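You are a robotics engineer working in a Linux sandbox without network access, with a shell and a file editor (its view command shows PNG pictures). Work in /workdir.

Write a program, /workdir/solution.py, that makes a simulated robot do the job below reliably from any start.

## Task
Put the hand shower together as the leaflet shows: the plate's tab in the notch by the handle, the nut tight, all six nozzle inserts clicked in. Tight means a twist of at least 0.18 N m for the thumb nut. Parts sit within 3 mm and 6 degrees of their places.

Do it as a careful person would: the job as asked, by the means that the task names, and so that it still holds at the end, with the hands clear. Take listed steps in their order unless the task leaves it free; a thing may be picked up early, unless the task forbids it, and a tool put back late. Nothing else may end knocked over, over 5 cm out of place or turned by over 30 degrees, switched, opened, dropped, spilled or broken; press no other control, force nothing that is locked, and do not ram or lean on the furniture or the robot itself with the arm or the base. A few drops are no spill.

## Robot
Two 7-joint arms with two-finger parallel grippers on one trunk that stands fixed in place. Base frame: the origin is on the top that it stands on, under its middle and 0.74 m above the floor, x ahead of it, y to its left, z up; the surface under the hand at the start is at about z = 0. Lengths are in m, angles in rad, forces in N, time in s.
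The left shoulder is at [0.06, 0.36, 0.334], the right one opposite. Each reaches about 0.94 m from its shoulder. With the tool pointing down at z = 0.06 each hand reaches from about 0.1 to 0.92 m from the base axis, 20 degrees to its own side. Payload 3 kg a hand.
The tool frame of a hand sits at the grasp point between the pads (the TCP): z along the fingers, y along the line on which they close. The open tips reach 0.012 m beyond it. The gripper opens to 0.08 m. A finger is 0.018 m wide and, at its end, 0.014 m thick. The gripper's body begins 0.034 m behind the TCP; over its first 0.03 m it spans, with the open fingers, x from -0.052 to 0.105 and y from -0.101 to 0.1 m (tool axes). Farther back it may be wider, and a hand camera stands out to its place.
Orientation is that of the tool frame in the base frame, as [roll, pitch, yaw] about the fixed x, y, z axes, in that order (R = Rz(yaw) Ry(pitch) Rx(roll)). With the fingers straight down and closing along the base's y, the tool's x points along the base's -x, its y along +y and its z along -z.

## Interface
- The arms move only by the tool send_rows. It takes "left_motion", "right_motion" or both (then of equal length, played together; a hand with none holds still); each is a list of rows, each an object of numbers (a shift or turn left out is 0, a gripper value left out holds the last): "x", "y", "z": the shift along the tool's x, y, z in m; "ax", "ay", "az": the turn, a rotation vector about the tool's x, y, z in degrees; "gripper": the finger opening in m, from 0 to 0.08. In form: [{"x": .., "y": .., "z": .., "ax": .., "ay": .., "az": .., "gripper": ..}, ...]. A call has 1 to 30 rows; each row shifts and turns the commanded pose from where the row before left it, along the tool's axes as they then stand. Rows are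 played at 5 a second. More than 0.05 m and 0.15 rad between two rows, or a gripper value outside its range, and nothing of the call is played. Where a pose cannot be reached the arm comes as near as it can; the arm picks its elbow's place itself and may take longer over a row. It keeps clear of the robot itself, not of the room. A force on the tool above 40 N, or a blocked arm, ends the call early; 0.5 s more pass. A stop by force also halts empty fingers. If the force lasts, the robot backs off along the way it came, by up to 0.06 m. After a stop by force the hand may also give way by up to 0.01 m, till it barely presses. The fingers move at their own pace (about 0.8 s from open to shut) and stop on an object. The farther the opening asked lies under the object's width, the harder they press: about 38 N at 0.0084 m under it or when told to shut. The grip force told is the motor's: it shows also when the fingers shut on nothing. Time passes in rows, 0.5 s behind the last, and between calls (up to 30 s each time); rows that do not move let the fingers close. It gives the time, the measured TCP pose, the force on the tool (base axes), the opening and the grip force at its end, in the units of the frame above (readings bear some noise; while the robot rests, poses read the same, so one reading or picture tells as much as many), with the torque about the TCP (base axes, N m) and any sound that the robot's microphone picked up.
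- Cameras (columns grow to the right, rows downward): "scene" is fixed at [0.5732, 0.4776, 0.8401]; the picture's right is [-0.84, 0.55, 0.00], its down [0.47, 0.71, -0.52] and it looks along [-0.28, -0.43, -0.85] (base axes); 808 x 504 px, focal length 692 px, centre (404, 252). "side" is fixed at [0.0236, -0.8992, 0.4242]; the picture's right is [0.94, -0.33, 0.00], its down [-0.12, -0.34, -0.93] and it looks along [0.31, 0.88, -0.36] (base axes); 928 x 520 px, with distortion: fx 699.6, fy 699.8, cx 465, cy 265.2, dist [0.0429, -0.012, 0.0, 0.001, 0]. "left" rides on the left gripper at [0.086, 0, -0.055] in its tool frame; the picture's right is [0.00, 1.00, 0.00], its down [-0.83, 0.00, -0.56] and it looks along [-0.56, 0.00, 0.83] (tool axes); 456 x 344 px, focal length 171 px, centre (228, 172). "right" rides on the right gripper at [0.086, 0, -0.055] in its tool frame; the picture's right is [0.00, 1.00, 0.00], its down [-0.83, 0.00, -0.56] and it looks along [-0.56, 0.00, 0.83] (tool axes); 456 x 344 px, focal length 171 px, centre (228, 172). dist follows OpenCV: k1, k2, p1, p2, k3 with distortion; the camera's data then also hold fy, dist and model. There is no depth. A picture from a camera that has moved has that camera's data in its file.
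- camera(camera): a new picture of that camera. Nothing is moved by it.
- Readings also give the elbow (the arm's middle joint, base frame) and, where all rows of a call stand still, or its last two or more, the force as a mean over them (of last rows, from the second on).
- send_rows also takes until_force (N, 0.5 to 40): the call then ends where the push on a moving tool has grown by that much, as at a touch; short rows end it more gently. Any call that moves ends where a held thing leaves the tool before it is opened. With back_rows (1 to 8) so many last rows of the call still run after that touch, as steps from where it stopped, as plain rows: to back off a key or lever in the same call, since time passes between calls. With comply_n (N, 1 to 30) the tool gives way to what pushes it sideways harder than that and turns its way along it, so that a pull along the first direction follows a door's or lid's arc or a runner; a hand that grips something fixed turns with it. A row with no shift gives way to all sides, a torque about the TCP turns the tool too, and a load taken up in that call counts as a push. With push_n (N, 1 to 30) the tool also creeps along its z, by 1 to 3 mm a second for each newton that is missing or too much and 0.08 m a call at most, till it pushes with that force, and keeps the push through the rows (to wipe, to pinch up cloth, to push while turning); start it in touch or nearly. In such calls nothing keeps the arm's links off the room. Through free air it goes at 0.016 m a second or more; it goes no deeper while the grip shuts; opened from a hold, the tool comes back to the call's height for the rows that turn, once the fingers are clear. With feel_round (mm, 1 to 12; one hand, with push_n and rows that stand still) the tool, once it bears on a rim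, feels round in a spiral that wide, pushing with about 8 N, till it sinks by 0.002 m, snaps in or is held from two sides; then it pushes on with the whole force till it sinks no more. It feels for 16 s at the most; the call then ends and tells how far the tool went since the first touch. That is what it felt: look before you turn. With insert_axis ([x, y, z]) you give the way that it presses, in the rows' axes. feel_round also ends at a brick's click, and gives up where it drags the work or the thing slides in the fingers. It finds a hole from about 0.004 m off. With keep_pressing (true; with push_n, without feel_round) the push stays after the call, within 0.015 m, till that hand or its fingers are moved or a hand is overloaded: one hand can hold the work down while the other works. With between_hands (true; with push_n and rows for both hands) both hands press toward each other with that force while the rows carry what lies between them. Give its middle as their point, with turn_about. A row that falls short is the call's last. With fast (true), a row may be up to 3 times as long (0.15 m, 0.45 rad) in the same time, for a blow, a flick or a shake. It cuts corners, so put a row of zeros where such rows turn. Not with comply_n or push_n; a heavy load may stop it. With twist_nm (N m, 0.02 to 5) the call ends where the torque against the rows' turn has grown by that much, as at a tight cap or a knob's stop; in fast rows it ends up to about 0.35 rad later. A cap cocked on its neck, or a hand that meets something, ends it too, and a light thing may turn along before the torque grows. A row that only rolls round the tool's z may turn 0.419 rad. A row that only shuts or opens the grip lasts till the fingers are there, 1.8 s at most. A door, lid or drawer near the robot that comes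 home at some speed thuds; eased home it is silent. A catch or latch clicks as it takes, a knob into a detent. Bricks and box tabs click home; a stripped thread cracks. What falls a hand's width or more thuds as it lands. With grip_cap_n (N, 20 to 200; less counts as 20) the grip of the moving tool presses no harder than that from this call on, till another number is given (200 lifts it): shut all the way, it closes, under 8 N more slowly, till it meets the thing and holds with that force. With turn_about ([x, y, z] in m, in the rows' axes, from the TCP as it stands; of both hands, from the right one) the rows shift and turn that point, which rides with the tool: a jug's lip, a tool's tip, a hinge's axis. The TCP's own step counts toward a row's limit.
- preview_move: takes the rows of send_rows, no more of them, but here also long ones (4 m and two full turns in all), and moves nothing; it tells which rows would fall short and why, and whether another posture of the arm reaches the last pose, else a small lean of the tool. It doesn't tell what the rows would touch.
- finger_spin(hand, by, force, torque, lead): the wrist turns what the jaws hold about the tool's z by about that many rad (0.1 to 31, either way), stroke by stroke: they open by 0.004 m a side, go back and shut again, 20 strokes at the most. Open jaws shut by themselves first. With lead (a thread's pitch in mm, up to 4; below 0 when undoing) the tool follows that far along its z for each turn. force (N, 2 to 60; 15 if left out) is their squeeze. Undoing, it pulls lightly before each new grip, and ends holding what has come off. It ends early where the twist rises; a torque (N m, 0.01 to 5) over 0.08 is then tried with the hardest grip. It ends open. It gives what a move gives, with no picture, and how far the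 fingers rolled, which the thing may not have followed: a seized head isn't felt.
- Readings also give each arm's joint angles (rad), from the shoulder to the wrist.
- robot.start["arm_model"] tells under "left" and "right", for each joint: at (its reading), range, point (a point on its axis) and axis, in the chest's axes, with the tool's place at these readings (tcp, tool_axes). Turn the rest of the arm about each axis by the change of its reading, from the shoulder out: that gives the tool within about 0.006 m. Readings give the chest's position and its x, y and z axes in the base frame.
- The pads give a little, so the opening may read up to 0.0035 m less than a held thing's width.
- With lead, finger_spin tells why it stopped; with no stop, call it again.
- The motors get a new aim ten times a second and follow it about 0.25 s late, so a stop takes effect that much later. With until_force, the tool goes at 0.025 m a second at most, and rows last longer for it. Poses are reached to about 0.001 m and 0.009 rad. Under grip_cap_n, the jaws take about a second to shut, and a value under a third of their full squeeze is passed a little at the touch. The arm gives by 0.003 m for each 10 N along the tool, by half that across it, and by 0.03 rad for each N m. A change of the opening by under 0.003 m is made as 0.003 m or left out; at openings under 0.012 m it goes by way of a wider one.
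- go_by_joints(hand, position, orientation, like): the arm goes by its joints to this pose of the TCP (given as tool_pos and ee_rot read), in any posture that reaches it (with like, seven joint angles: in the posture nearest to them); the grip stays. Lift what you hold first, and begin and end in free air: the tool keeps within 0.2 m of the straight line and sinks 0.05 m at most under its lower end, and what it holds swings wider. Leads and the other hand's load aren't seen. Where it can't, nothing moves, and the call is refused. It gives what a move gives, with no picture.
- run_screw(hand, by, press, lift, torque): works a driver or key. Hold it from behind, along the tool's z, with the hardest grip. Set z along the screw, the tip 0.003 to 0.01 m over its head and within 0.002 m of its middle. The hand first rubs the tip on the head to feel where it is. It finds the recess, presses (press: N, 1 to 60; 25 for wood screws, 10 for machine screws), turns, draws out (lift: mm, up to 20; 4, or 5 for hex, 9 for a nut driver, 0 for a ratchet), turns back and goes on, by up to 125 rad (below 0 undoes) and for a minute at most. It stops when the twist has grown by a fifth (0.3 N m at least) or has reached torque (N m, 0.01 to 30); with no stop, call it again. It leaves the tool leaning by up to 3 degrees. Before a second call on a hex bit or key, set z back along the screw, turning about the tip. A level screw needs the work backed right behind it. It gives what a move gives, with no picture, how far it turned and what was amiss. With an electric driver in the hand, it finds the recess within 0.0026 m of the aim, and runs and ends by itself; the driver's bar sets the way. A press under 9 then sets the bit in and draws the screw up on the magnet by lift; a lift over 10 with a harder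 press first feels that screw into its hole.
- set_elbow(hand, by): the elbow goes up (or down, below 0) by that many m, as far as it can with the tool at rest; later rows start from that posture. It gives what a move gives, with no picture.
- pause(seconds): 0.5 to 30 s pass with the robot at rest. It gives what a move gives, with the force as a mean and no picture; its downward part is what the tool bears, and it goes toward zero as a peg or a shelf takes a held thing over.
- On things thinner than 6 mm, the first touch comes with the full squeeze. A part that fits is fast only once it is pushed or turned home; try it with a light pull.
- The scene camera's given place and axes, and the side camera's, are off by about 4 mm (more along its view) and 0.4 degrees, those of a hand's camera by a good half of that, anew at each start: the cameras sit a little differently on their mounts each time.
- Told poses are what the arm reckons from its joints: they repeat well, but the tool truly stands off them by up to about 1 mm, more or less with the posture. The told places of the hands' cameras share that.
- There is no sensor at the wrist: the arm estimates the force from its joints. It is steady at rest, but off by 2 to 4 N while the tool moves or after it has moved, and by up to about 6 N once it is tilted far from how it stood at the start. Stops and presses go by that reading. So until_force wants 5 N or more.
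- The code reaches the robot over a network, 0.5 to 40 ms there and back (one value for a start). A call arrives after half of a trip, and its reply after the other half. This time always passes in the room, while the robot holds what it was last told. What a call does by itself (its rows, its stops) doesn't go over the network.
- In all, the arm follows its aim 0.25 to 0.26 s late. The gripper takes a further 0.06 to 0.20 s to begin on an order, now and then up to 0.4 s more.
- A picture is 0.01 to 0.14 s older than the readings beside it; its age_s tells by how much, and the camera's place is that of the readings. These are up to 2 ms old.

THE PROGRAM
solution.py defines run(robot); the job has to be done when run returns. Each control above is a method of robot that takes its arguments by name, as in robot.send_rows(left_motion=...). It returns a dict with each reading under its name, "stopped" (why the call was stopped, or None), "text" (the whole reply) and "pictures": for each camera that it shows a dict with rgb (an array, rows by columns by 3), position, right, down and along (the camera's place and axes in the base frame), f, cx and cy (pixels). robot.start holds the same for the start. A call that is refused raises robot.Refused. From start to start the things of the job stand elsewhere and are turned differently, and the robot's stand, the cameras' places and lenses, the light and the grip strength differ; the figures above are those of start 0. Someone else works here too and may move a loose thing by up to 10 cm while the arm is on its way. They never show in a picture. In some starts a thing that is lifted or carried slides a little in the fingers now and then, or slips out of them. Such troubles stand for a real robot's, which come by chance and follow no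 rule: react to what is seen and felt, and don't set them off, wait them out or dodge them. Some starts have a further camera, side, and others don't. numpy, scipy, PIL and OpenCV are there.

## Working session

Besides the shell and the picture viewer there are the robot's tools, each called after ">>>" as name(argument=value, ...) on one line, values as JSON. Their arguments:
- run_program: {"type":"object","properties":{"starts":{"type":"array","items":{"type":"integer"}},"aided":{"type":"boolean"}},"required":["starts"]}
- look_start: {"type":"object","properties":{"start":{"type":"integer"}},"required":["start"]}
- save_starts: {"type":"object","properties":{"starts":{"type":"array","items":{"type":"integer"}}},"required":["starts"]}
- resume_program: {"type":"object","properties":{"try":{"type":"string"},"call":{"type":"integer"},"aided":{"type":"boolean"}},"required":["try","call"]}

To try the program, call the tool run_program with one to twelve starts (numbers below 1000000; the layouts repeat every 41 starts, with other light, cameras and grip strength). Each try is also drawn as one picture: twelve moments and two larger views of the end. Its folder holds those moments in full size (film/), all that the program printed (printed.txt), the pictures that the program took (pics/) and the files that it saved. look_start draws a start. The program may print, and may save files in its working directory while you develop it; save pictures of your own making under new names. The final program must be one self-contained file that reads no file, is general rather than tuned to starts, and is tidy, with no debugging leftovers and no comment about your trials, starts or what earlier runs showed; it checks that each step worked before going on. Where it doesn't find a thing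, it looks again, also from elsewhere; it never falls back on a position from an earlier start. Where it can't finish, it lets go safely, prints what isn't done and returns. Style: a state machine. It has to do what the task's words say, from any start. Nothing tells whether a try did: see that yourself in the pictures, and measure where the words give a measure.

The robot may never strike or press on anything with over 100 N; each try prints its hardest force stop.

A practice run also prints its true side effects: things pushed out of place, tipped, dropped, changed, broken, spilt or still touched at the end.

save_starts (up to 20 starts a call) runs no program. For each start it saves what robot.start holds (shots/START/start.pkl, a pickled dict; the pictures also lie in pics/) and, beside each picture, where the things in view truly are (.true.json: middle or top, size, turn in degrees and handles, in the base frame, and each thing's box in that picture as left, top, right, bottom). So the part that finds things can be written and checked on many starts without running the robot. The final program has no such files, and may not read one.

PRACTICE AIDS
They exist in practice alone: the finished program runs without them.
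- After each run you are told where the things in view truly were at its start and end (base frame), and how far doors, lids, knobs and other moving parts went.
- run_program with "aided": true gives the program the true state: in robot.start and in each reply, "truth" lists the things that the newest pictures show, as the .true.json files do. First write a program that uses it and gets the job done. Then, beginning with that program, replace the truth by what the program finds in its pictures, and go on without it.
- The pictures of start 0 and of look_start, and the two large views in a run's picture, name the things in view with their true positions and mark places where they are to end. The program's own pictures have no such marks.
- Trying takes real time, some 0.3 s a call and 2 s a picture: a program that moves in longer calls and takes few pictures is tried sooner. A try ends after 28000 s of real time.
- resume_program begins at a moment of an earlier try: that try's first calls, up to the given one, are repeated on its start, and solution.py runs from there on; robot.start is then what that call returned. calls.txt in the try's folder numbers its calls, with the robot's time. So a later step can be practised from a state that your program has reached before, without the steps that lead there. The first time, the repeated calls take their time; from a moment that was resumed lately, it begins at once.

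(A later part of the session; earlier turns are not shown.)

```bash
cd /workdir; cat src/d_job.py
```

```text
# ----------------------------------------------------------------------------------------- job

HEADINGS = np.radians(np.arange(0, 360, 15))
LEANS = np.radians([0, 10, 18, 25, 30])
TURNING_LEANS = np.radians([-25, 52])       # the farthest that the hand can lean either way on the table
WORK_SPOT = np.array([0.30, 0.11, 0.0])     # both arms reach the head and its handle here
PARKING = {'left': np.array([0.40, 0.42, 0.33]), 'right': np.array([0.36, -0.60, 0.33])}
SURVEY_SPOTS = {'left': [(0.28, 0.27), (0.27, 0.1), (0.27, -0.07), (0.27, -0.24)],
                'right': [(0.33, 0.2), (0.29, 0.03), (0.28, -0.14), (0.31, -0.31), (0.29, -0.5)]}
NUT_PITCH, NUT_TURNS = 0.00125, 5.6
NUT_TORQUE = 0.3

# How the load sits in the hand: its foot in the tool frame, its yaw from the heading, the hand's lean.
Hold = namedtuple('Hold', 'point yaw lean')


def grasp_pose(part, point, heading, lean=0.0):
    """The tool pose that holds a part standing at point, with the fingertips just off its base."""
    tips = 0.012 * (np.cos(lean) - 1) + 0.009 * abs(np.sin(lean))
    short = (0.004 if part is STRAY else 0.016) * np.sin(lean)
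    return point + (part.hold + tips) * UP - short * ray(heading), pointing_down(heading, lean)


def grasp_route(part, point):
    """For a heading and a lean: the pose to look from, one just short of the grasp, and the grasp."""
    def route(choice):
        heading, lean = choice
        grasp = grasp_pose(part, point, heading, lean)
        return [(clear_of(grasp), pointing_down(heading, 0.5 * lean)), backed(grasp, 0.03), grasp]
    return route


def view_pose(point, heading, height, slant):
    """The upright tool pose at this height whose camera sees point at this slant from straight down."""
    axes, camera_height = pointing_down(heading), height - CAMERA[2]
    camera = at_height(point, camera_height) + slant * (camera_height - point[2]) * ray(heading)
    return camera - axes @ CAMERA, axes


class Job:
    """The state machine. A state is a method that returns the next state. If it raises a Setback
    instead, the hand draws back and the state is entered again."""

    MOST_SETBACKS = 9

    def __init__(self, robot):
        readings = dict(robot.start)
        self.left, self.right = Arm(robot, 'left', readings), Arm(robot, 'right', readings)
        self.arm = self.right       # the arm at work
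        self.to_fit = [DISC, ROTOR, PLATE, RING, NUT] + [INSERT] * 6
        self.empty_holes = list(range(6))
        self.places = {part: [] for part in self.to_fit}    # where loose parts were last seen
        self.strays = []            # where a dropped insert may lie
        self.head = None            # the axis of the body's head, and its handle's direction
        self.leaflet = None
        self.in_hand = None         # the load's place in the tool frame
        self.nut_turns = 0.0
        self.secured = False        # whether the present nut is tight, or the insert has clicked
        self.misfits = 0            # how often the load has not gone down, since it was grasped
        self.setbacks = 0
        self.random = np.random.default_rng(0)

    def run(self):
        state = self.start
        while state:
            try:
                state = state()
            except Setback as setback:
                print(f'{state.__name__}: {setback}')
                self.setbacks += 1
                self.attempt(self.arm.draw_back)
                if self.setbacks > self.MOST_SETBACKS:
                    state = self.give_up

    @property
    def part(self):
        return self.to_fit[0]

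    # -- states

    def start(self):
        for arm in (self.left, self.right):
            point, axes = arm.pose
            height = max(point[2], 0.32)
            arm.move((at_height(point, height), axes), 0.005)
            arm.move((np.array([min(point[0], 0.36), point[1], height]), axes), 0.005)
        self.hand_work_to(self.left)
        return self.survey_table

    def survey_table(self):
        views = self.survey([DISC, ROTOR, PLATE, RING])
        self.leaflet = find_leaflet(views) or self.leaflet
        self.head = next(iter(scan(views, BODY_SHAPE)), self.head)
        if not (self.head and self.leaflet):
            raise Setback('the shower body or the leaflet is not in sight')
        return self.calibrate_left

    def calibrate_left(self):
        self.search(PLATE)
        self.places[PLATE] = [self.calibrate(PLATE.shape, self.places[PLATE].pop())]
        return self.pick

    def pick(self):
        part = self.part
        if part is NUT and not self.places[NUT]:
            return self.fetch_nut
        if part is NUT and not self.right.gripping:
            return self.hold_handle
        if part is INSERT:
            self.hand_work_to(self.right)
            if len(self.places[INSERT]) < len(self.to_fit):
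                return self.fetch_stray
        self.search(part)
        grasps = self.upright_grasps()
        if not grasps:
            return self.fetch_nut if part is NUT else self.lift_out
        self.take(grasps)
        return self.put_in_hole if part is INSERT else self.put_on_stud

    def lift_out(self):
        """Take a part that has to go elsewhere first, leaning the hand as far as that takes."""
        part = self.part
        self.search(part)
        self.arm.open(part.width + 0.02)
        self.prepare(leave_out=part)
        for lean in np.roll(LEANS, -self.setbacks):
            grasps = self.ranked(grasp_route(part, self.places[part][0].point),
                                 [(heading, side * lean) for heading in HEADINGS for side in (1, -1)])
            if grasps:
                self.take(grasps)
                return self.set_down
        raise OutOfReach(f'the {part.name} is out of reach')

    def fetch_stray(self):
        """Take up a dropped insert. One that stands free and upright goes to its hole. Else it is
        taken with the hand leaning one way, to be set down leaning the other, or just moved clear."""
        arm = self.arm
        arm.open(INSERT.width + 0.016)
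        views, place, tilt = self.find_stray()
        floor = 'ground' if place.point[2] else 'table'
        free = np.mean([view.match([Mark(floor, np.array([0.02, 0.035, 0.05])[:, None] * ray(0))], place.point, HEADINGS, 1)[0]
                        for view in views], axis=0)
        part, grasps = STRAY if tilt else INSERT, []
        if floor == 'table' and free.min() > 0.75:
            yaws = [place.yaw] if 0 < tilt < np.pi else HEADINGS
            choices = [(yaw + k * np.pi, TURNING_LEANS[k] * bool(tilt)) for yaw in yaws for k in (0, 1)]
            grasps = self.ranked(grasp_route(part, place.point), choices)
        if not grasps:
            part, place = STRAY, Place(place.point + 0.012 * free @ ray(HEADINGS) / len(free), 0.0)
            room = np.roll(free, 6) + np.roll(free, -6) + np.roll(free, 5) + np.roll(free, -5) + np.roll(free, 7) + np.roll(free, -7)
            headings = HEADINGS[room > room.max() - 0.1 * (1 + self.setbacks)]
            grasps = self.ranked(grasp_route(part, place.point), [(heading, 0.0) for heading in headings])
        self.grasp(part, place, self.enter(grasp_route(part, place.point), [], grasps))
        if self.in_hand.lean:
            self.in_hand = self.in_hand._replace(lean=TURNING_LEANS.sum() - self.in_hand.lean)
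        return self.put_in_hole if part is INSERT else self.set_down

    def set_down(self):
        """Put the load on a free spot that is easy to reach."""
        arm, part = self.arm, self.arm.load
        if not part:
            return self.pick
        self.prepare()
        near = WORK_SPOT + (0.08, 0.08, 0)
        spots = grid(near, 0.16, 0.02)
        room = np.min([obstacle.distance(spots + 0.005 * UP) for obstacle in arm.planner.obstacles], axis=0)
        spot = spots[np.argmax(np.minimum(room, part.radius + 0.06) - 0.1 * np.linalg.norm(spots - near, axis=1))]
        route = grasp_route(part, spot)
        choice = self.enter(route, [(heading, self.in_hand.lean) for heading in HEADINGS])
        down = route(choice)[-1]
        arm.move(raised(down, 0.015))
        arm.feel(raised(down, 0.0003), 6)
        arm.let_go()
        (self.strays if self.part is INSERT else self.places[part]).insert(0, Place(spot, choice[0] + self.in_hand.yaw))
        return self.pick

    def put_on_stud(self):
        arm, part = self.arm, self.part
        if not arm.load:
            return self.check
        if self.misfits >= 2:
            return self.set_down
        seat = self.line_up()
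        if part is NUT:
            seat, self.nut_turns = raised(seat, NUT_TURNS * NUT_PITCH), 0.0
        self.lower_to(seat, 0.0025 if part is NUT else 0.009)
        if part is NUT:
            return self.screw_down
        arm.let_go()
        return self.check

    def check(self):
        """Look whether the present part sits where it belongs."""
        part = self.part
        view = self.find_head(self.head_shape(with_part=True))
        if view.match(part.fitted or part.shape.marks[:1], self.seat_point(), self.head.yaw, 0.9).min() < 0.65:
            return self.pick
        if part in (NUT, INSERT) and not self.secured:
            return self.grip_again if part is NUT else self.press_home
        print(f'{part.name} fitted')
        self.to_fit.pop(0)
        self.setbacks, self.secured = 0, False
        if part is INSERT:
            self.empty_holes.pop(0)
        return self.finish if not self.to_fit else self.slide_body if part is RING else self.pick

    def slide_body(self):
        """Draw the body by its ring to where both arms reach it; the handle trails behind."""
        arm = self.hand_work_to(self.left)
        self.find_head()
        spot = np.array([WORK_SPOT[0], np.clip(self.head.point[1] + 0.08, WORK_SPOT[1], 0.27), 0])

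        def route(heading):
            grip, end = (grasp_pose(RING, at_height(point, RING.seat), heading) for point in (self.head.point, spot))
            return [view_pose(self.head.point, heading, 0.14, 0.2), raised(grip, 0.04), grip, end, raised(end, 0.04)]

        arm.open(RING.width + 0.02)
        self.prepare(leave_out='head')
        heading = self.enter(route, HEADINGS)
        self.see_head()
        _, above, grip, end, _ = route(heading)
        arm.move(above, 0.001)
        if arm.feel(grip) or not arm.shut(RING.width):
            raise Setback('no grip on the spray ring')
        arm.play(arm.rows_to([end], 0.008))
        self.head = Place(at_height(arm.pose[0], 0), self.head.yaw)
        arm.let_go()
        return self.calibrate_right

    def calibrate_right(self):
        self.hand_work_to(self.right)
        self.find_head()
        self.head = self.calibrate(self.head_shape(), self.head)
        return self.pick

    def fetch_nut(self):
        """The right hand brings the nut to where the left can take it."""
        self.hand_work_to(self.right)
        self.survey([NUT, INSERT])
        return self.lift_out

    def hold_handle(self):
        arm = self.hand_work_to(self.right)
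        self.find_head()
        point, along = self.head

        def route(choice):
            side, lean = choice
            grip = at_height(point + 0.165 * ray(along), 0.022), pointing_down(along + side * np.pi, lean if side else -lean)
            return [(clear_of(grip), grip[1]), backed(grip, 0.04), grip]

        arm.open(0.055)
        self.prepare(leave_out='head', also=[Post(point, 0.125, 0.085, 0.4)])
        grips = self.ranked(route, [(side, lean) for side in (0, 1) for lean in (0.45, 0.52, 0.6, 0.9, 1.0)])
        if not grips:
            self.setbacks += 1
            return self.slide_body if self.setbacks <= self.MOST_SETBACKS else self.give_up
        self.prepare(leave_out='head')
        _, near, grip = route(self.enter(route, options=grips))
        arm.move(near)
        if arm.feel(grip) or not arm.shut(HANDLE_WIDTH):
            raise Setback('no grip on the handle')
        self.arm = self.left
        return self.pick

    def screw_down(self):
        """Turn the nut stroke by stroke in a light grip, till it bears the twist of a firm one."""
        arm = self.arm
        if not arm.is_down:
            return self.put_on_stud
        arm.load, start = None, arm.pose
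        while self.nut_turns < 2 * NUT_TURNS:
            if not arm.shut(NUT.width, 20):
                raise Setback('the thumb nut is not between the fingers')
            sink = NUT_PITCH / 15 if arm.pose[0][2] > NUT.seat + NUT.hold + 0.001 else 0
            resisted = arm.play([{'az': 24, 'z': sink}] * 6, twist_nm=0.2)['stopped']
            self.roll_back(start)
            if resisted or self.nut_turns > NUT_TURNS + 0.4:
                if all(self.bears_twist(start, rows) for rows in (25, 8, 8)):
                    if self.nut_turns < NUT_TURNS - 1.2:
                        raise Setback('the thumb nut jams')
                    self.secured = True
                    arm.let_go()
                    return self.check
        self.nut_turns = NUT_TURNS
        raise Setback('the thumb nut does not get tight')

    def put_in_hole(self):
        arm = self.arm
        if not arm.load:
            return self.check
        if self.misfits >= 2:
            return self.set_down
        seat = self.line_up()
        self.lower_to(seat, 0.0065)
        arm.play([{}] * 8, push_n=25)
        arm.let_go()
        self.secured = arm.clicked
        return self.check

    def press_home(self):
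        """Press with shut fingers on an insert that is in its hole, but has not clicked."""
        arm = self.arm
        arm.open(0.004)
        self.prepare(leave_out='head')
        heading = self.enter(self.fit_route(), self.fit_headings())
        self.see_head()
        top = self.seat_point() + (INSERT.height + 0.012) * UP, pointing_down(heading)
        arm.move(raised(top, 0.015), 0.0006)
        arm.feel(raised(top, -0.002), 8)
        arm.play([{}] * 8, push_n=28)
        arm.draw_back()
        if not arm.clicked:
            raise Setback('the insert does not click')
        self.secured = True
        return self.check

    def grip_again(self):
        """Take hold of a nut or insert that is in its place, but not yet fast."""
        arm, part = self.arm, self.part
        arm.open(part.width + 0.009)
        self.prepare(leave_out='head')
        heading = self.enter(self.fit_route(), self.fit_headings())
        self.see_head()
        grip = raised(grasp_pose(part, self.seat_point(), heading), 0.004)
        arm.move(raised(grip, 0.03), 0.0006)
        if arm.feel(grip) or not arm.shut(part.width):
            raise Setback(f'no grip on the {part.name}')
        return self.screw_down

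    def finish(self):
        self.park()
        print('The hand shower is put together.')

    def give_up(self):
        if self.arm.load:
            self.attempt(self.set_down)
        for self.arm in (self.arm, self.other_arm):
            self.attempt(self.arm.let_go)
            self.attempt(self.park)
        print('Not done:', ', '.join(part.name for part in self.to_fit) or 'parking the arms')

    # -- moving

    @property
    def other_arm(self):
        return self.right if self.arm is self.left else self.left

    @staticmethod
    def attempt(action):
        try:
            action()
        except Setback as setback:
            print(setback)

    def hand_work_to(self, arm):
        if arm is not self.arm:
            self.park()
            self.arm = arm
        arm.draw_back()
        return arm

    def roll_back(self, start):
        """Open from the nut and roll back to the start of the stroke, which is counted."""
        angle = gap(start, self.arm.pose)[1]
        self.arm.play([{'gripper': NUT.width + 0.009}] + [{'az': -np.degrees(angle) / 7}] * 7)
        self.nut_turns += angle / (2 * np.pi)

    def bears_twist(self, start, rows):
        """Whether the nut, firmly gripped and slowly turned, stops the hand within so many rows."""
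        stopped = self.arm.shut(NUT.width, 30) and self.arm.play([{'az': 2}] * rows, twist_nm=NUT_TORQUE)['stopped']
        self.roll_back(start)
        return stopped

    def body_solids(self):
        if not self.head:
            return []
        point, yaw = self.head
        return [Post(point, 0.056, 0, 0.035 if PLATE in self.to_fit else 0.05), Post(point, 0.017, 0, 0.06),
                Box(at_height(point + 0.13 * ray(yaw), 0.016), (0.075, 0.014, 0.016), turn(2, yaw))]

    def prepare(self, leave_out=None, also=()):
        """Tell the planner of the arm at work what is in the way now."""
        arm, other = self.arm, self.other_arm
        obstacles = FIXTURES + [leaflet_box(self.leaflet)] + other.planner.base + list(also)
        obstacles += [Post(place.point, 0.02 if part is INSERT else part.radius, 0, place.point[2] + part.height)
                      for part, places in self.places.items() if part is not leave_out for place in places]
        if leave_out != 'head':
            obstacles += self.body_solids()
        centres, radii = other.planner.balls(other.q[None])
        arm.planner.obstacles, arm.planner.other_arm = obstacles, (centres[0], radii)
        arm.planner.opening, arm.planner.load_radius = arm.width, arm.load.radius if arm.load else 0

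    def ranked(self, route, choices):
        """(cost, choice, first posture) for the choices whose route the arm can follow."""
        found = self.arm.planner.rank([route(choice) for choice in choices], self.arm.q)
        return [(cost, choices[k], q) for k, (cost, q) in found.items()]

    def enter(self, route, choices=None, options=None):
        """Travel to the start of the easiest route; after setbacks, others get their turn."""
        options = options or self.ranked(route, choices)
        chance = self.random.uniform(0, 0.3 * self.setbacks, len(options))
        for k in np.argsort([option[0] for option in options] + chance)[:4]:
            _, choice, q = options[k]
            first, *rest = route(choice)
            try:
                self.arm.travel(first, q)
            except OutOfReach:
                continue
            if not rest or self.arm.reaches(rest):
                return choice
        raise OutOfReach(f'the {self.arm.hand} arm finds no way there')

    def park(self):
        self.prepare()
        self.enter(lambda heading: [(PARKING[self.arm.hand], pointing_down(heading))], HEADINGS)

    def upright_grasps(self):
        """The ways to take the part from straight above. The plate has to end with its tab at the handle."""
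        part, place = self.part, self.places[self.part][0]
        self.arm.open(part.width + 0.02)
        self.prepare(leave_out=part)
        grasps = self.ranked(grasp_route(part, place.point), [(heading, 0.0) for heading in HEADINGS])
        if part is not PLATE or not grasps:
            return grasps
        self.prepare(leave_out='head')
        turned = [heading + self.head.yaw - place.yaw for _, (heading, _), _ in grasps]
        onward = self.arm.planner.rank([self.fit_route()(heading) for heading in turned], self.arm.q)
        return [(grasps[k][0] + cost, *grasps[k][1:]) for k, (cost, _) in onward.items()]

    def fit_route(self):
        """For a heading: the pose to look at the head from, and the way down to the part's seat."""
        def route(heading):
            seat = grasp_pose(self.part, self.seat_point(), heading)
            look = view_pose(self.head.point, heading, *((0.18, 0.1) if self.part is PLATE else (0.15, 0.15)))
            poses = [look, raised(seat, 0.065 - self.part.seat), seat]
            if self.part is NUT:
                poses += [(seat[0], pointing_down(heading + swing)) for swing in (0.5, -0.6, -1.8, -3.0)]
            return poses
        return route

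    def fit_headings(self):
        """The plate's tab has to meet the notch; by an insert, the fingers have room only along the rim."""
        if self.part is PLATE:
            return [self.head.yaw - self.in_hand.yaw]
        if self.part is INSERT:
            return self.head.yaw + HOLE_ANGLES[self.empty_holes[0]] + np.array([0, np.pi])
        return HEADINGS

    def take(self, grasps):
        """Grasp the present part after a close look at it, and lift it."""
        arm, part, expected = self.arm, self.part, self.places[self.part][0]
        self.prepare(leave_out=part)
        choice = self.enter(grasp_route(part, expected.point), options=grasps)
        place = sight(arm.look(), part.shape, expected, 0.025)
        if not place:
            self.places[part].pop(0)
            raise Setback(f'the {part.name} is no longer there')
        self.places[part][0] = place
        if apart(place.point, expected.point) > 0.012:
            raise Setback(f'the {part.name} has moved')
        self.grasp(part, place, choice)
        self.places[part].pop(0)

    def grasp(self, part, place, choice):
        arm, (heading, lean) = self.arm, choice
        _, near, grasp = grasp_route(part, place.point)(choice)
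        arm.move(near, 0.0006)
        arm.feel(grasp)
        point, axes = arm.pose
        if gap(arm.pose, grasp)[0] > 0.0025:
            raise Setback(f'the fingers do not get round the {part.name}')
        if not arm.shut(part.width):
            raise Setback(f'no grip on the {part.name}')
        arm.load, self.misfits = part, 0
        self.in_hand = Hold((place.point - point) @ axes * (1, 0, 1), place.yaw - heading, lean)
        self.attempt(arm.draw_back)

    def line_up(self):
        """Bring the load just over its seat after a look at the head; gives the tool's pose at the seat."""
        arm, part = self.arm, self.part
        self.prepare(leave_out='head')
        heading = self.enter(self.fit_route(), self.fit_headings())
        yaw_before = self.head.yaw
        self.see_head()
        axes = pointing_down(heading + self.head.yaw - yaw_before)
        seat = self.seat_point() - axes @ self.in_hand.point, axes
        arm.move(raised(seat, 0.072 - part.seat))
        arm.move(raised(seat, part.entry + 0.009 - part.seat), 0.0003)
        return seat

    def lower_to(self, seat, within):
        """Lower the load to its seat; where it catches on the way, feel round for the opening."""
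        arm = self.arm
        arm.clicked = False
        for attempt in range(3):
            if attempt < 2:
                arm.feel(raised(seat, -0.003), 8)
            else:
                arm.play([{}] * 3, push_n=8, feel_round=3)
            if arm.clicked or arm.pose[0][2] < seat[0][2] + within:
                return
        self.misfits += 1
        raise Setback(f'the {self.part.name} does not go down')

    # -- looking

    def head_shape(self, with_part=False):
        """How the head looks now, or once the present part is in its place."""
        if PLATE in self.to_fit[with_part:]:
            return BODY_SHAPE
        return plate_shape(0.04, self.empty_holes[with_part and self.part is INSERT:], HANDLE)

    def seat_point(self):
        point = at_height(self.head.point, self.part.seat)
        if self.part is INSERT:
            return point + HOLE_CIRCLE * ray(self.head.yaw + HOLE_ANGLES[self.empty_holes[0]])
        return point

    def look_at(self, point, height, slant, headings=HEADINGS):
        self.prepare()
        self.enter(lambda heading: [view_pose(point, heading, height, slant)], headings)
        return self.arm.look()

    def looks_at(self, point, height, slant, heading_sets, most):
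        """Views of a point, one for each set of headings that is in reach."""
        views = []
        for headings in heading_sets:
            if len(views) < most:
                with suppress(OutOfReach):
                    views.append(self.look_at(point, height, slant, headings))
        return views

    def survey(self, parts=(), spots=None):
        """Look over this arm's side of the table; after setbacks, from other places and directions."""
        views, spread = [], min(self.setbacks, 3)
        for spot in spots or SURVEY_SPOTS[self.arm.hand]:
            spot = at_height(spot[:2] + spread * self.random.uniform(-0.025, 0.025, 2), 0)
            across = np.pi / 2 + spread * self.random.uniform(-0.3, 0.3) + np.array([0, np.pi, 0.4, np.pi - 0.4])
            views += self.looks_at(spot, 0.22, 0.1 if self.arm.load is PLATE else 0.4, [across, HEADINGS], most=1)
        for part in parts:
            self.places[part] = scan(views, part.shape, INSERT_FOOT * (part is INSERT), self.to_fit.count(part),
                                     keep_off=self.body_solids())
        return views

    def search(self, part):
        if not self.places[part]:
            self.survey([part])
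        if not self.places[part]:
            raise Setback(f'the {part.name} is not in sight')

    def find_stray(self):
        """Views of a dropped insert from all round, its place and its tilt."""
        if not self.strays:
            self.prepare()
            self.strays = scan(self.survey(), STRAY.shape, most=3, keep_off=self.arm.planner.obstacles)
        while self.strays:
            near = self.strays.pop(0).point
            views = self.looks_at(near, 0.085, 0.65, HEADINGS.reshape(4, -1), most=4)
            lie = len(views) > 1 and how_it_lies(views, near)
            if lie:
                return views, *lie
        raise Setback('a nozzle insert is not in sight')

    def see_head(self):
        """Measure the head from where the hand is; if it has moved, plans for its old place are void."""
        head = sight(self.arm.look(), self.head_shape(), self.head, 0.015)
        if not head:
            self.find_head()
            raise Setback('the shower head has moved')
        self.head = head

    def find_head(self, *other_shapes):
        """Look at the head from close by, after a search if it is not where it was; gives the view."""
        shapes = [*other_shapes, self.head_shape()]
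        nearby = [self.head.point + (0, y, 0) for y in (-0.09, 0, 0.09)]
        for spots in (None, nearby, SURVEY_SPOTS[self.arm.hand]):
            if spots:
                views = self.survey(spots=spots)
                self.head = next((place for shape in shapes for place in scan(views, shape)), self.head)
            view = self.look_at(self.head.point, *((0.18, 0.1) if self.arm.load is PLATE else (0.14, 0.2)))
            for shape in shapes:
                head = sight(view, shape, self.head, 0.015)
                if head:
                    self.head = head
                    return view
        raise Setback('the shower head is not in sight')

    def calibrate(self, shape, place):
        """Find how the camera sits on the hand from views all round the face plate; gives its place."""
        arm, views = self.arm, []
        for heading, height in ((np.pi, 0.25), (1.0, 0.12), (np.pi, 0.1), (-1.0, 0.12)):
            views.append(self.look_at(place.point, height, 0.25, heading + np.array([0, -0.3, 0.3, -0.6, 0.6])))
            seen = sight(views[-1], shape, place, 0.02)
            if not seen:
                raise Setback('the face plate is no longer there')
            arm.mount, place = fit_mount(views, shape, [place] * (len(views) - 1) + [seen])
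        return place


def run(robot):
    Job(robot).run()
```

```bash
cd /workdir; cat src/a_motion.py
```

```text
"""Put the hand shower together with two arms and their hand cameras.

The left hand stacks the flow disc, rotor, face plate and spray ring on the body's stud and slides
the body to where both arms reach it. The right hand hands the thumb nut over and holds the handle
while the left screws the nut down, then clicks the six inserts in. Lengths are in m, angles in rad.
"""
import re
from collections import namedtuple
from contextlib import suppress
from dataclasses import dataclass

import cv2
import numpy as np
from scipy.ndimage import gaussian_filter, map_coordinates
from scipy.optimize import least_squares
from scipy.spatial.transform import Rotation

UP = np.array([0.0, 0.0, 1.0])


class Setback(Exception):
    """A step did not work; the state machine decides what to try next."""


class OutOfReach(Setback):
    """No clear posture of the arm does the move."""


# ------------------------------------------------------------------------------------ geometry

def turn(axis, angle):
    """Rotation matrices about the x (0), y (1) or z (2) axis, for one angle or an array of them."""
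    angle = np.asarray(angle, float)
    i, j = (axis + 1) % 3, (axis + 2) % 3
    matrix = np.zeros(angle.shape + (3, 3))
    matrix[..., axis, axis] = 1
    matrix[..., i, i] = matrix[..., j, j] = np.cos(angle)
    matrix[..., j, i], matrix[..., i, j] = np.sin(angle), -np.sin(angle)
    return matrix


def ray(angle):
    """Level unit vectors at these angles from the x axis."""
    angle = np.asarray(angle, float)
    return np.stack([np.cos(angle), np.sin(angle), np.zeros_like(angle)], -1)


def bearing(vector):
    return np.arctan2(vector[1], vector[0])


def wrap(angle):
    return (angle + np.pi) % (2 * np.pi) - np.pi


def at_height(point, z):
    return np.array([point[0], point[1], z])


def apart(a, b):
    """Level distance between two points."""
    return np.hypot(a[0] - b[0], a[1] - b[1])


def pointing_down(heading, lean=0.0):
    """Tool axes with the camera on the side of heading; a positive lean lifts the camera."""
    return turn(2, heading) @ np.diag([1.0, -1.0, -1.0]) @ turn(1, lean)


def heading_and_lean(axes):
    return bearing(axes[:, 0]), np.arcsin(axes[2, 0])


def raised(pose, height):
    return pose[0] + height * UP, pose[1]


def backed(pose, distance):
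    return pose[0] - distance * pose[1][:, 2], pose[1]


def between(a, b, share):
    """The pose that lies this share of the way from pose a to pose b."""
    swing = Rotation.from_matrix(a[1].T @ b[1]).as_rotvec()
    return a[0] + share * (b[0] - a[0]), a[1] @ Rotation.from_rotvec(share * swing).as_matrix()


def gap(a, b):
    """Distance and angle between two poses."""
    return np.linalg.norm(b[0] - a[0]), Rotation.from_matrix(a[1].T @ b[1]).magnitude()


class Box(namedtuple('Box', 'centre half axes', defaults=[np.eye(3)])):
    def distance(self, points):
        out = np.abs((points - self.centre) @ self.axes) - self.half
        return np.linalg.norm(np.maximum(out, 0), axis=-1) + np.minimum(out.max(-1), 0)


class Post(namedtuple('Post', 'centre radius foot top')):
    """An upright cylinder."""

    def distance(self, points):
        side = np.hypot(points[..., 0] - self.centre[0], points[..., 1] - self.centre[1]) - self.radius
        ends = np.maximum(self.foot - points[..., 2], points[..., 2] - self.top)
        return np.hypot(np.maximum(side, 0), np.maximum(ends, 0)) + np.minimum(np.maximum(side, ends), 0)


# Walls, the shelf over the table, and the robot's mast with its foot and clamp.
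FIXTURES = [
    Box((1.22, 0, 0), (0.5, 2, 2)), Box((0, 1.1, 0), (2, 0.5, 2)), Box((0, -1.4, 0), (2, 0.5, 2)),
    Box((0.95, 0, 1.14), (0.5, 2, 0.5)),
    Post((0, 0), 0.052, 0, 0.055), Post((0, 0), 0.035, 0, 0.13),
    Box((0, 0, 0.097), (0.083, 0.023, 0.011)),
    Box((-0.08, 0, 0.37), (0.02, 0.02, 0.28), turn(1, -0.32)),
]


# ---------------------------------------------------------------------------------- kinematics

JOINT_AXES = (2, 1, 2, 1, 2, 1, 2)
LINKS = np.array([[0, 0, 0], [0, 0, 0], [0.0825, 0, 0.316], [-0.0825, 0, 0.384], [0, 0, 0],
                  [-0.088, 0, 0], [0, 0, 0.207]])
JOINT_SIGNS = {'right': np.ones(7), 'left': np.array([-1.0, 1, -1, 1, -1, 1, -1])}
# Balls that cover an arm: link, place from the link's far end, radius.
BALLS = (
    [(1, (0, y, 0), 0.062) for y in (-0.07, 0.07)] + [(1, (0, 0, z), 0.062) for z in (0.1, 0.19)]
    + [(2, (-0.06, 0, -0.05), 0.06)] + [(2, (0, y, 0), 0.06) for y in (-0.05, 0.05)]
    + [(3, (0, 0, z), 0.058) for z in (-0.29, -0.21)]
    + [(4, (0, y, z), r) for y in (-0.055, 0.055) for z, r in ((-0.11, 0.045), (0, 0.055))]
    + [(5, (0, 0, z), 0.049) for z in (-0.01, 0.04)]
    + [(6, (0, 0, -0.125), 0.046), (6, (-0.056, 0, -0.122), 0.03)]
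    + [(6, (0, y, -0.066), 0.032) for y in (-0.07, -0.035, 0, 0.035, 0.07)]
    + [(6, (0, y, -0.095), 0.032) for y in (-0.07, 0.07)]
    + [(6, (0.05, 0, -0.08), 0.016), (6, (0.088, 0, -0.058), 0.019)])


def chain(shoulder, q):
    """Far ends and axes of the seven links, for postures q of shape (n, 7)."""
    end, axes, links = shoulder, np.eye(3), []
    for joint, (axis, link) in enumerate(zip(JOINT_AXES, LINKS)):
        axes = axes @ turn(axis, q[:, joint])
        end = end + axes @ link
        links.append((end, axes))
    return links


def postures(shoulder, limits, point, axes):
    """The postures that put the tool at this pose, found along a sweep of the last joint."""
    q7 = np.tile(np.arange(*limits[6], 0.02), 4)
    wrist_branch = np.repeat([1, 1, -1, -1], len(q7) // 4)
    shoulder_branch = np.repeat([1, -1, 1, -1], len(q7) // 4)
    link6 = axes @ turn(2, -q7)
    span = point - axes @ LINKS[6] - link6 @ LINKS[5] - shoulder
    upper, fore = np.linalg.norm(LINKS[2:4], axis=1)
    with np.errstate(invalid='ignore'):
        q4 = np.arccos(((span ** 2).sum(1) - upper ** 2 - fore ** 2) / (2 * upper * fore))
        q4 += np.arcsin(LINKS[2, 0] / upper) - np.arcsin(LINKS[3, 0] / fore)
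        span4 = turn(1, -q4) @ LINKS[2] + LINKS[3]
        span6 = np.einsum('nji,nj->ni', link6, span)
        q6 = np.arctan2(-span6[:, 0], span6[:, 2])
        q6 += wrist_branch * np.arccos(span4[:, 2] / np.hypot(span6[:, 0], span6[:, 2]))
        q6 = wrap(q6 - 1.5) + 1.5
        span5 = np.einsum('nij,nj->ni', turn(1, q6), span6) * np.sign(span4[:, :1])
        q5 = -np.arctan2(span5[:, 1], span5[:, 0])
        link3 = link6 @ turn(1, -q6) @ turn(2, -q5) @ turn(1, -q4)
        q2 = shoulder_branch * np.arccos(np.clip(link3[:, 2, 2], -1, 1))
        link3 = link3 * shoulder_branch[:, None, None]
        q = np.stack([np.arctan2(link3[:, 1, 2], link3[:, 0, 2]), q2,
                      np.arctan2(link3[:, 2, 1], -link3[:, 2, 0]), q4, q5, q6, q7], 1)
    return q[((q > limits[:, 0]) & (q < limits[:, 1])).all(1)]


def follow(shoulder, q, points, axes):
    """Postures near q that put the tool at the given poses, and by how much they miss them."""
    for _ in range(4):
        links = chain(shoulder, q)
        tool, tool_axes = links[-1]
        error = np.hstack([points - tool, 0.5 * np.cross(tool_axes, axes, axis=1).sum(2)])
        jacobian = np.empty((len(q), 6, 7))
        for joint, axis in enumerate(JOINT_AXES):
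            direction = links[joint][1][:, :, axis]
            jacobian[:, :3, joint] = np.cross(direction, tool - links[max(joint - 1, 0)][0])
            jacobian[:, 3:, joint] = direction
        pull = np.linalg.solve(jacobian @ jacobian.transpose(0, 2, 1) + 1e-4 * np.eye(6), error[..., None])
        q = q + (jacobian.transpose(0, 2, 1) @ pull)[..., 0]
    return q, np.linalg.norm(error, axis=1)


class Planner:
    """Chooses postures for one arm, and joint paths between them that keep clear of the room."""

    TRAVEL_FLOOR = 0.06     # between places the arm stays above all that lies on the table
    TRAVEL_GAP = 0.02
    OWN_GAP = 0.034         # the robot keeps its wrist this far from its shoulder

    def __init__(self, hand, model):
        self.shoulder = np.array(model['point'][1]) + 0.334 * UP
        self.limits = np.sort(np.array(model['range']) * JOINT_SIGNS[hand][:, None], axis=1)
        self.limits[1, 0] = -1.15           # leaning farther back, the arm folds onto itself
        self.limits[6] += (0.2, -0.2)       # at the last joint's stop the elbow would swing out
        self.base = [Post(self.shoulder, 0.09, 0, 0.06), Post(self.shoulder, 0.114, 0.055, 0.1),
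                     Post(self.shoulder, 0.058, 0, 0.38)]
        self.obstacles = []
        self.other_arm = np.empty((0, 3)), np.empty(0)
        self.opening = 0.08
        self.load_radius = 0.0
        self.random = np.random.default_rng(0)

    def tool_pose(self, q):
        point, axes = chain(self.shoulder, q[None])[-1]
        return point[0], axes[0]

    def balls(self, q):
        """Centres (n, balls, 3) and radii of the balls round the arm, its fingers and its load."""
        half = self.opening / 2
        balls = BALLS + [(6, (0, side * (half + out), z), radius) for side in (-1, 1)
                         for out, z, radius in ((0.007, 0, 0.01), (0.016, -0.022, 0.012))]
        if self.load_radius > 0.02:
            balls += [(6, (self.load_radius - 0.01) * ray(a), 0.01) for a in np.arange(8) * np.pi / 4]
        links = chain(self.shoulder, q)
        centres = np.stack([links[k][0] + links[k][1] @ np.array(place) for k, place, _ in balls], 1)
        return centres, np.array([radius for _, _, radius in balls])

    def clearance(self, q):
        """For each posture, the least gap to an obstacle and the height of its lowest point."""
        centres, radii = self.balls(q)
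        gaps = np.min([obstacle.distance(centres) for obstacle in self.obstacles], axis=0)
        outer = [k for k, ball in enumerate(BALLS) if ball[0] >= 4][0]
        own = [post.distance(centres[:, outer:]) for post in self.base]
        own += [np.linalg.norm(centres[:, outer:] - centres[:, [k]], axis=2) - radii[k] - self.OWN_GAP for k in range(3)]
        gaps[:, outer:] = np.min([gaps[:, outer:], *own], axis=0)
        for centre, radius in zip(*self.other_arm):
            gaps = np.minimum(gaps, np.linalg.norm(centres - centre, axis=2) - radius - 0.018)
        return (gaps - radii).min(1), (centres[..., 2] - radii).min(1)

    def slack(self, q):
        """How far each joint is from its nearer stop."""
        return np.minimum(q - self.limits[:, 0], self.limits[:, 1] - q)

    def strain(self, q):
        return (0.04 / np.maximum(self.slack(q), 0.005)).sum(1) + 0.3 * q[:, 2] ** 2

    def rank(self, routes, q_now):
        """{route number: (cost, first posture)} for the routes that the arm can follow.

        A route is a list of tool poses, joined by straight moves; all have equally many.
        """
        numbers, entries = [], []
        for number, route in enumerate(routes):
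            q = postures(self.shoulder, self.limits, *route[0])
            q = q[(np.abs(q[:, 0]) < 2.4) & (np.abs(q[:, 2]) < 2.0)]
            for family in (q[np.abs(q[:, 4]) < 1.5], q[np.abs(q[:, 4]) >= 1.5]):
                cost = self.strain(family) + 0.3 * np.abs(family - q_now).max(1, initial=0)
                best = family[np.argsort(cost)[[k * k for k in range(16) if k * k < len(cost)]]]
                numbers += [number] * len(best)
                entries += list(best)
        if not entries:
            return {}
        numbers, entries = np.array(numbers), np.array(entries)
        q, strain = entries, self.strain(entries)
        room, height = self.clearance(q)
        good = height > self.TRAVEL_FLOOR
        for leg in range(1, len(routes[0])):
            for share in (1 / 3, 2 / 3, 1):
                poses = [between(route[leg - 1], route[leg], share) for route in routes]
                q, miss = follow(self.shoulder, q, *(np.array(part)[numbers] for part in zip(*poses)))
                gaps, height = self.clearance(q)
                good &= (miss < 0.002) & (height > 0.001) & (self.slack(q).min(1) > 0.04)
                room, strain = np.minimum(room, gaps), np.maximum(strain, self.strain(q))
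        good &= room > 0.001
        cost = strain + 0.3 * np.abs(entries - q_now).max(1) + 2 * np.maximum(1 - room / 0.035, 0) ** 2
        ranked = {}
        for k in np.argsort(cost):
            if good[k]:
                ranked.setdefault(numbers[k], (cost[k], entries[k]))
        return ranked

    def path(self, start, goal):
        """Postures from start to goal with clear straight joint moves between them."""
        ends = np.array([start, goal])
        end_room, end_height = self.clearance(ends)

        def clear(a, b):
            q = np.linspace(a, b, 2 + int(np.abs(b - a).max() / 0.04))
            away = 0.03 * np.abs(q[:, None] - ends).max(2) - 0.004
            room, height = self.clearance(q)
            return ((room > np.minimum((end_room + away).min(1), self.TRAVEL_GAP))
                    & (height > np.minimum((end_height + away).min(1), self.TRAVEL_FLOOR))
                    & (chain(self.shoulder, q)[-1][1][:, 2, 2] < -0.5)).all()

        if clear(start, goal):
            return [start, goal]
        trees = [[[start]], [[goal]]]
        for attempt in range(1500):
            grown, other = trees[attempt % 2], trees[1 - attempt % 2]
            aim = start + self.random.uniform(-0.2, 1.2) * (goal - start) + self.random.normal(0, 0.45, 7)
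            aim = np.clip(aim, self.limits[:, 0] + 0.06, self.limits[:, 1] - 0.06)
            branch = min(grown, key=lambda b: np.abs(b[-1] - aim).sum())
            tip = branch[-1] + (aim - branch[-1]) * min(1, 0.5 / np.abs(aim - branch[-1]).max())
            if clear(branch[-1], tip):
                grown.append(branch + [tip])
                nearest = min(other, key=lambda b: np.abs(b[-1] - tip).sum())
                if clear(tip, nearest[-1]):
                    way = branch + [tip] + nearest[::-1]
                    return self.shorten(way[::-1] if attempt % 2 else way, clear)
        raise OutOfReach('no clear path')

    def shorten(self, way, clear):
        """Leave out the corners of a path, or pull them in, as far as it stays clear."""
        for share in (1, 0.5, 1, 0.5, 0.25, 1, 0.25):
            k = 1
            while k < len(way) - 1:
                corner = way[k] + share * ((way[k - 1] + way[k + 1]) / 2 - way[k])
                if clear(way[k - 1], corner) and clear(corner, way[k + 1]):
                    way[k:k + 1] = [] if share == 1 else [corner]
                    k -= share == 1
                k += 1
        return way
```

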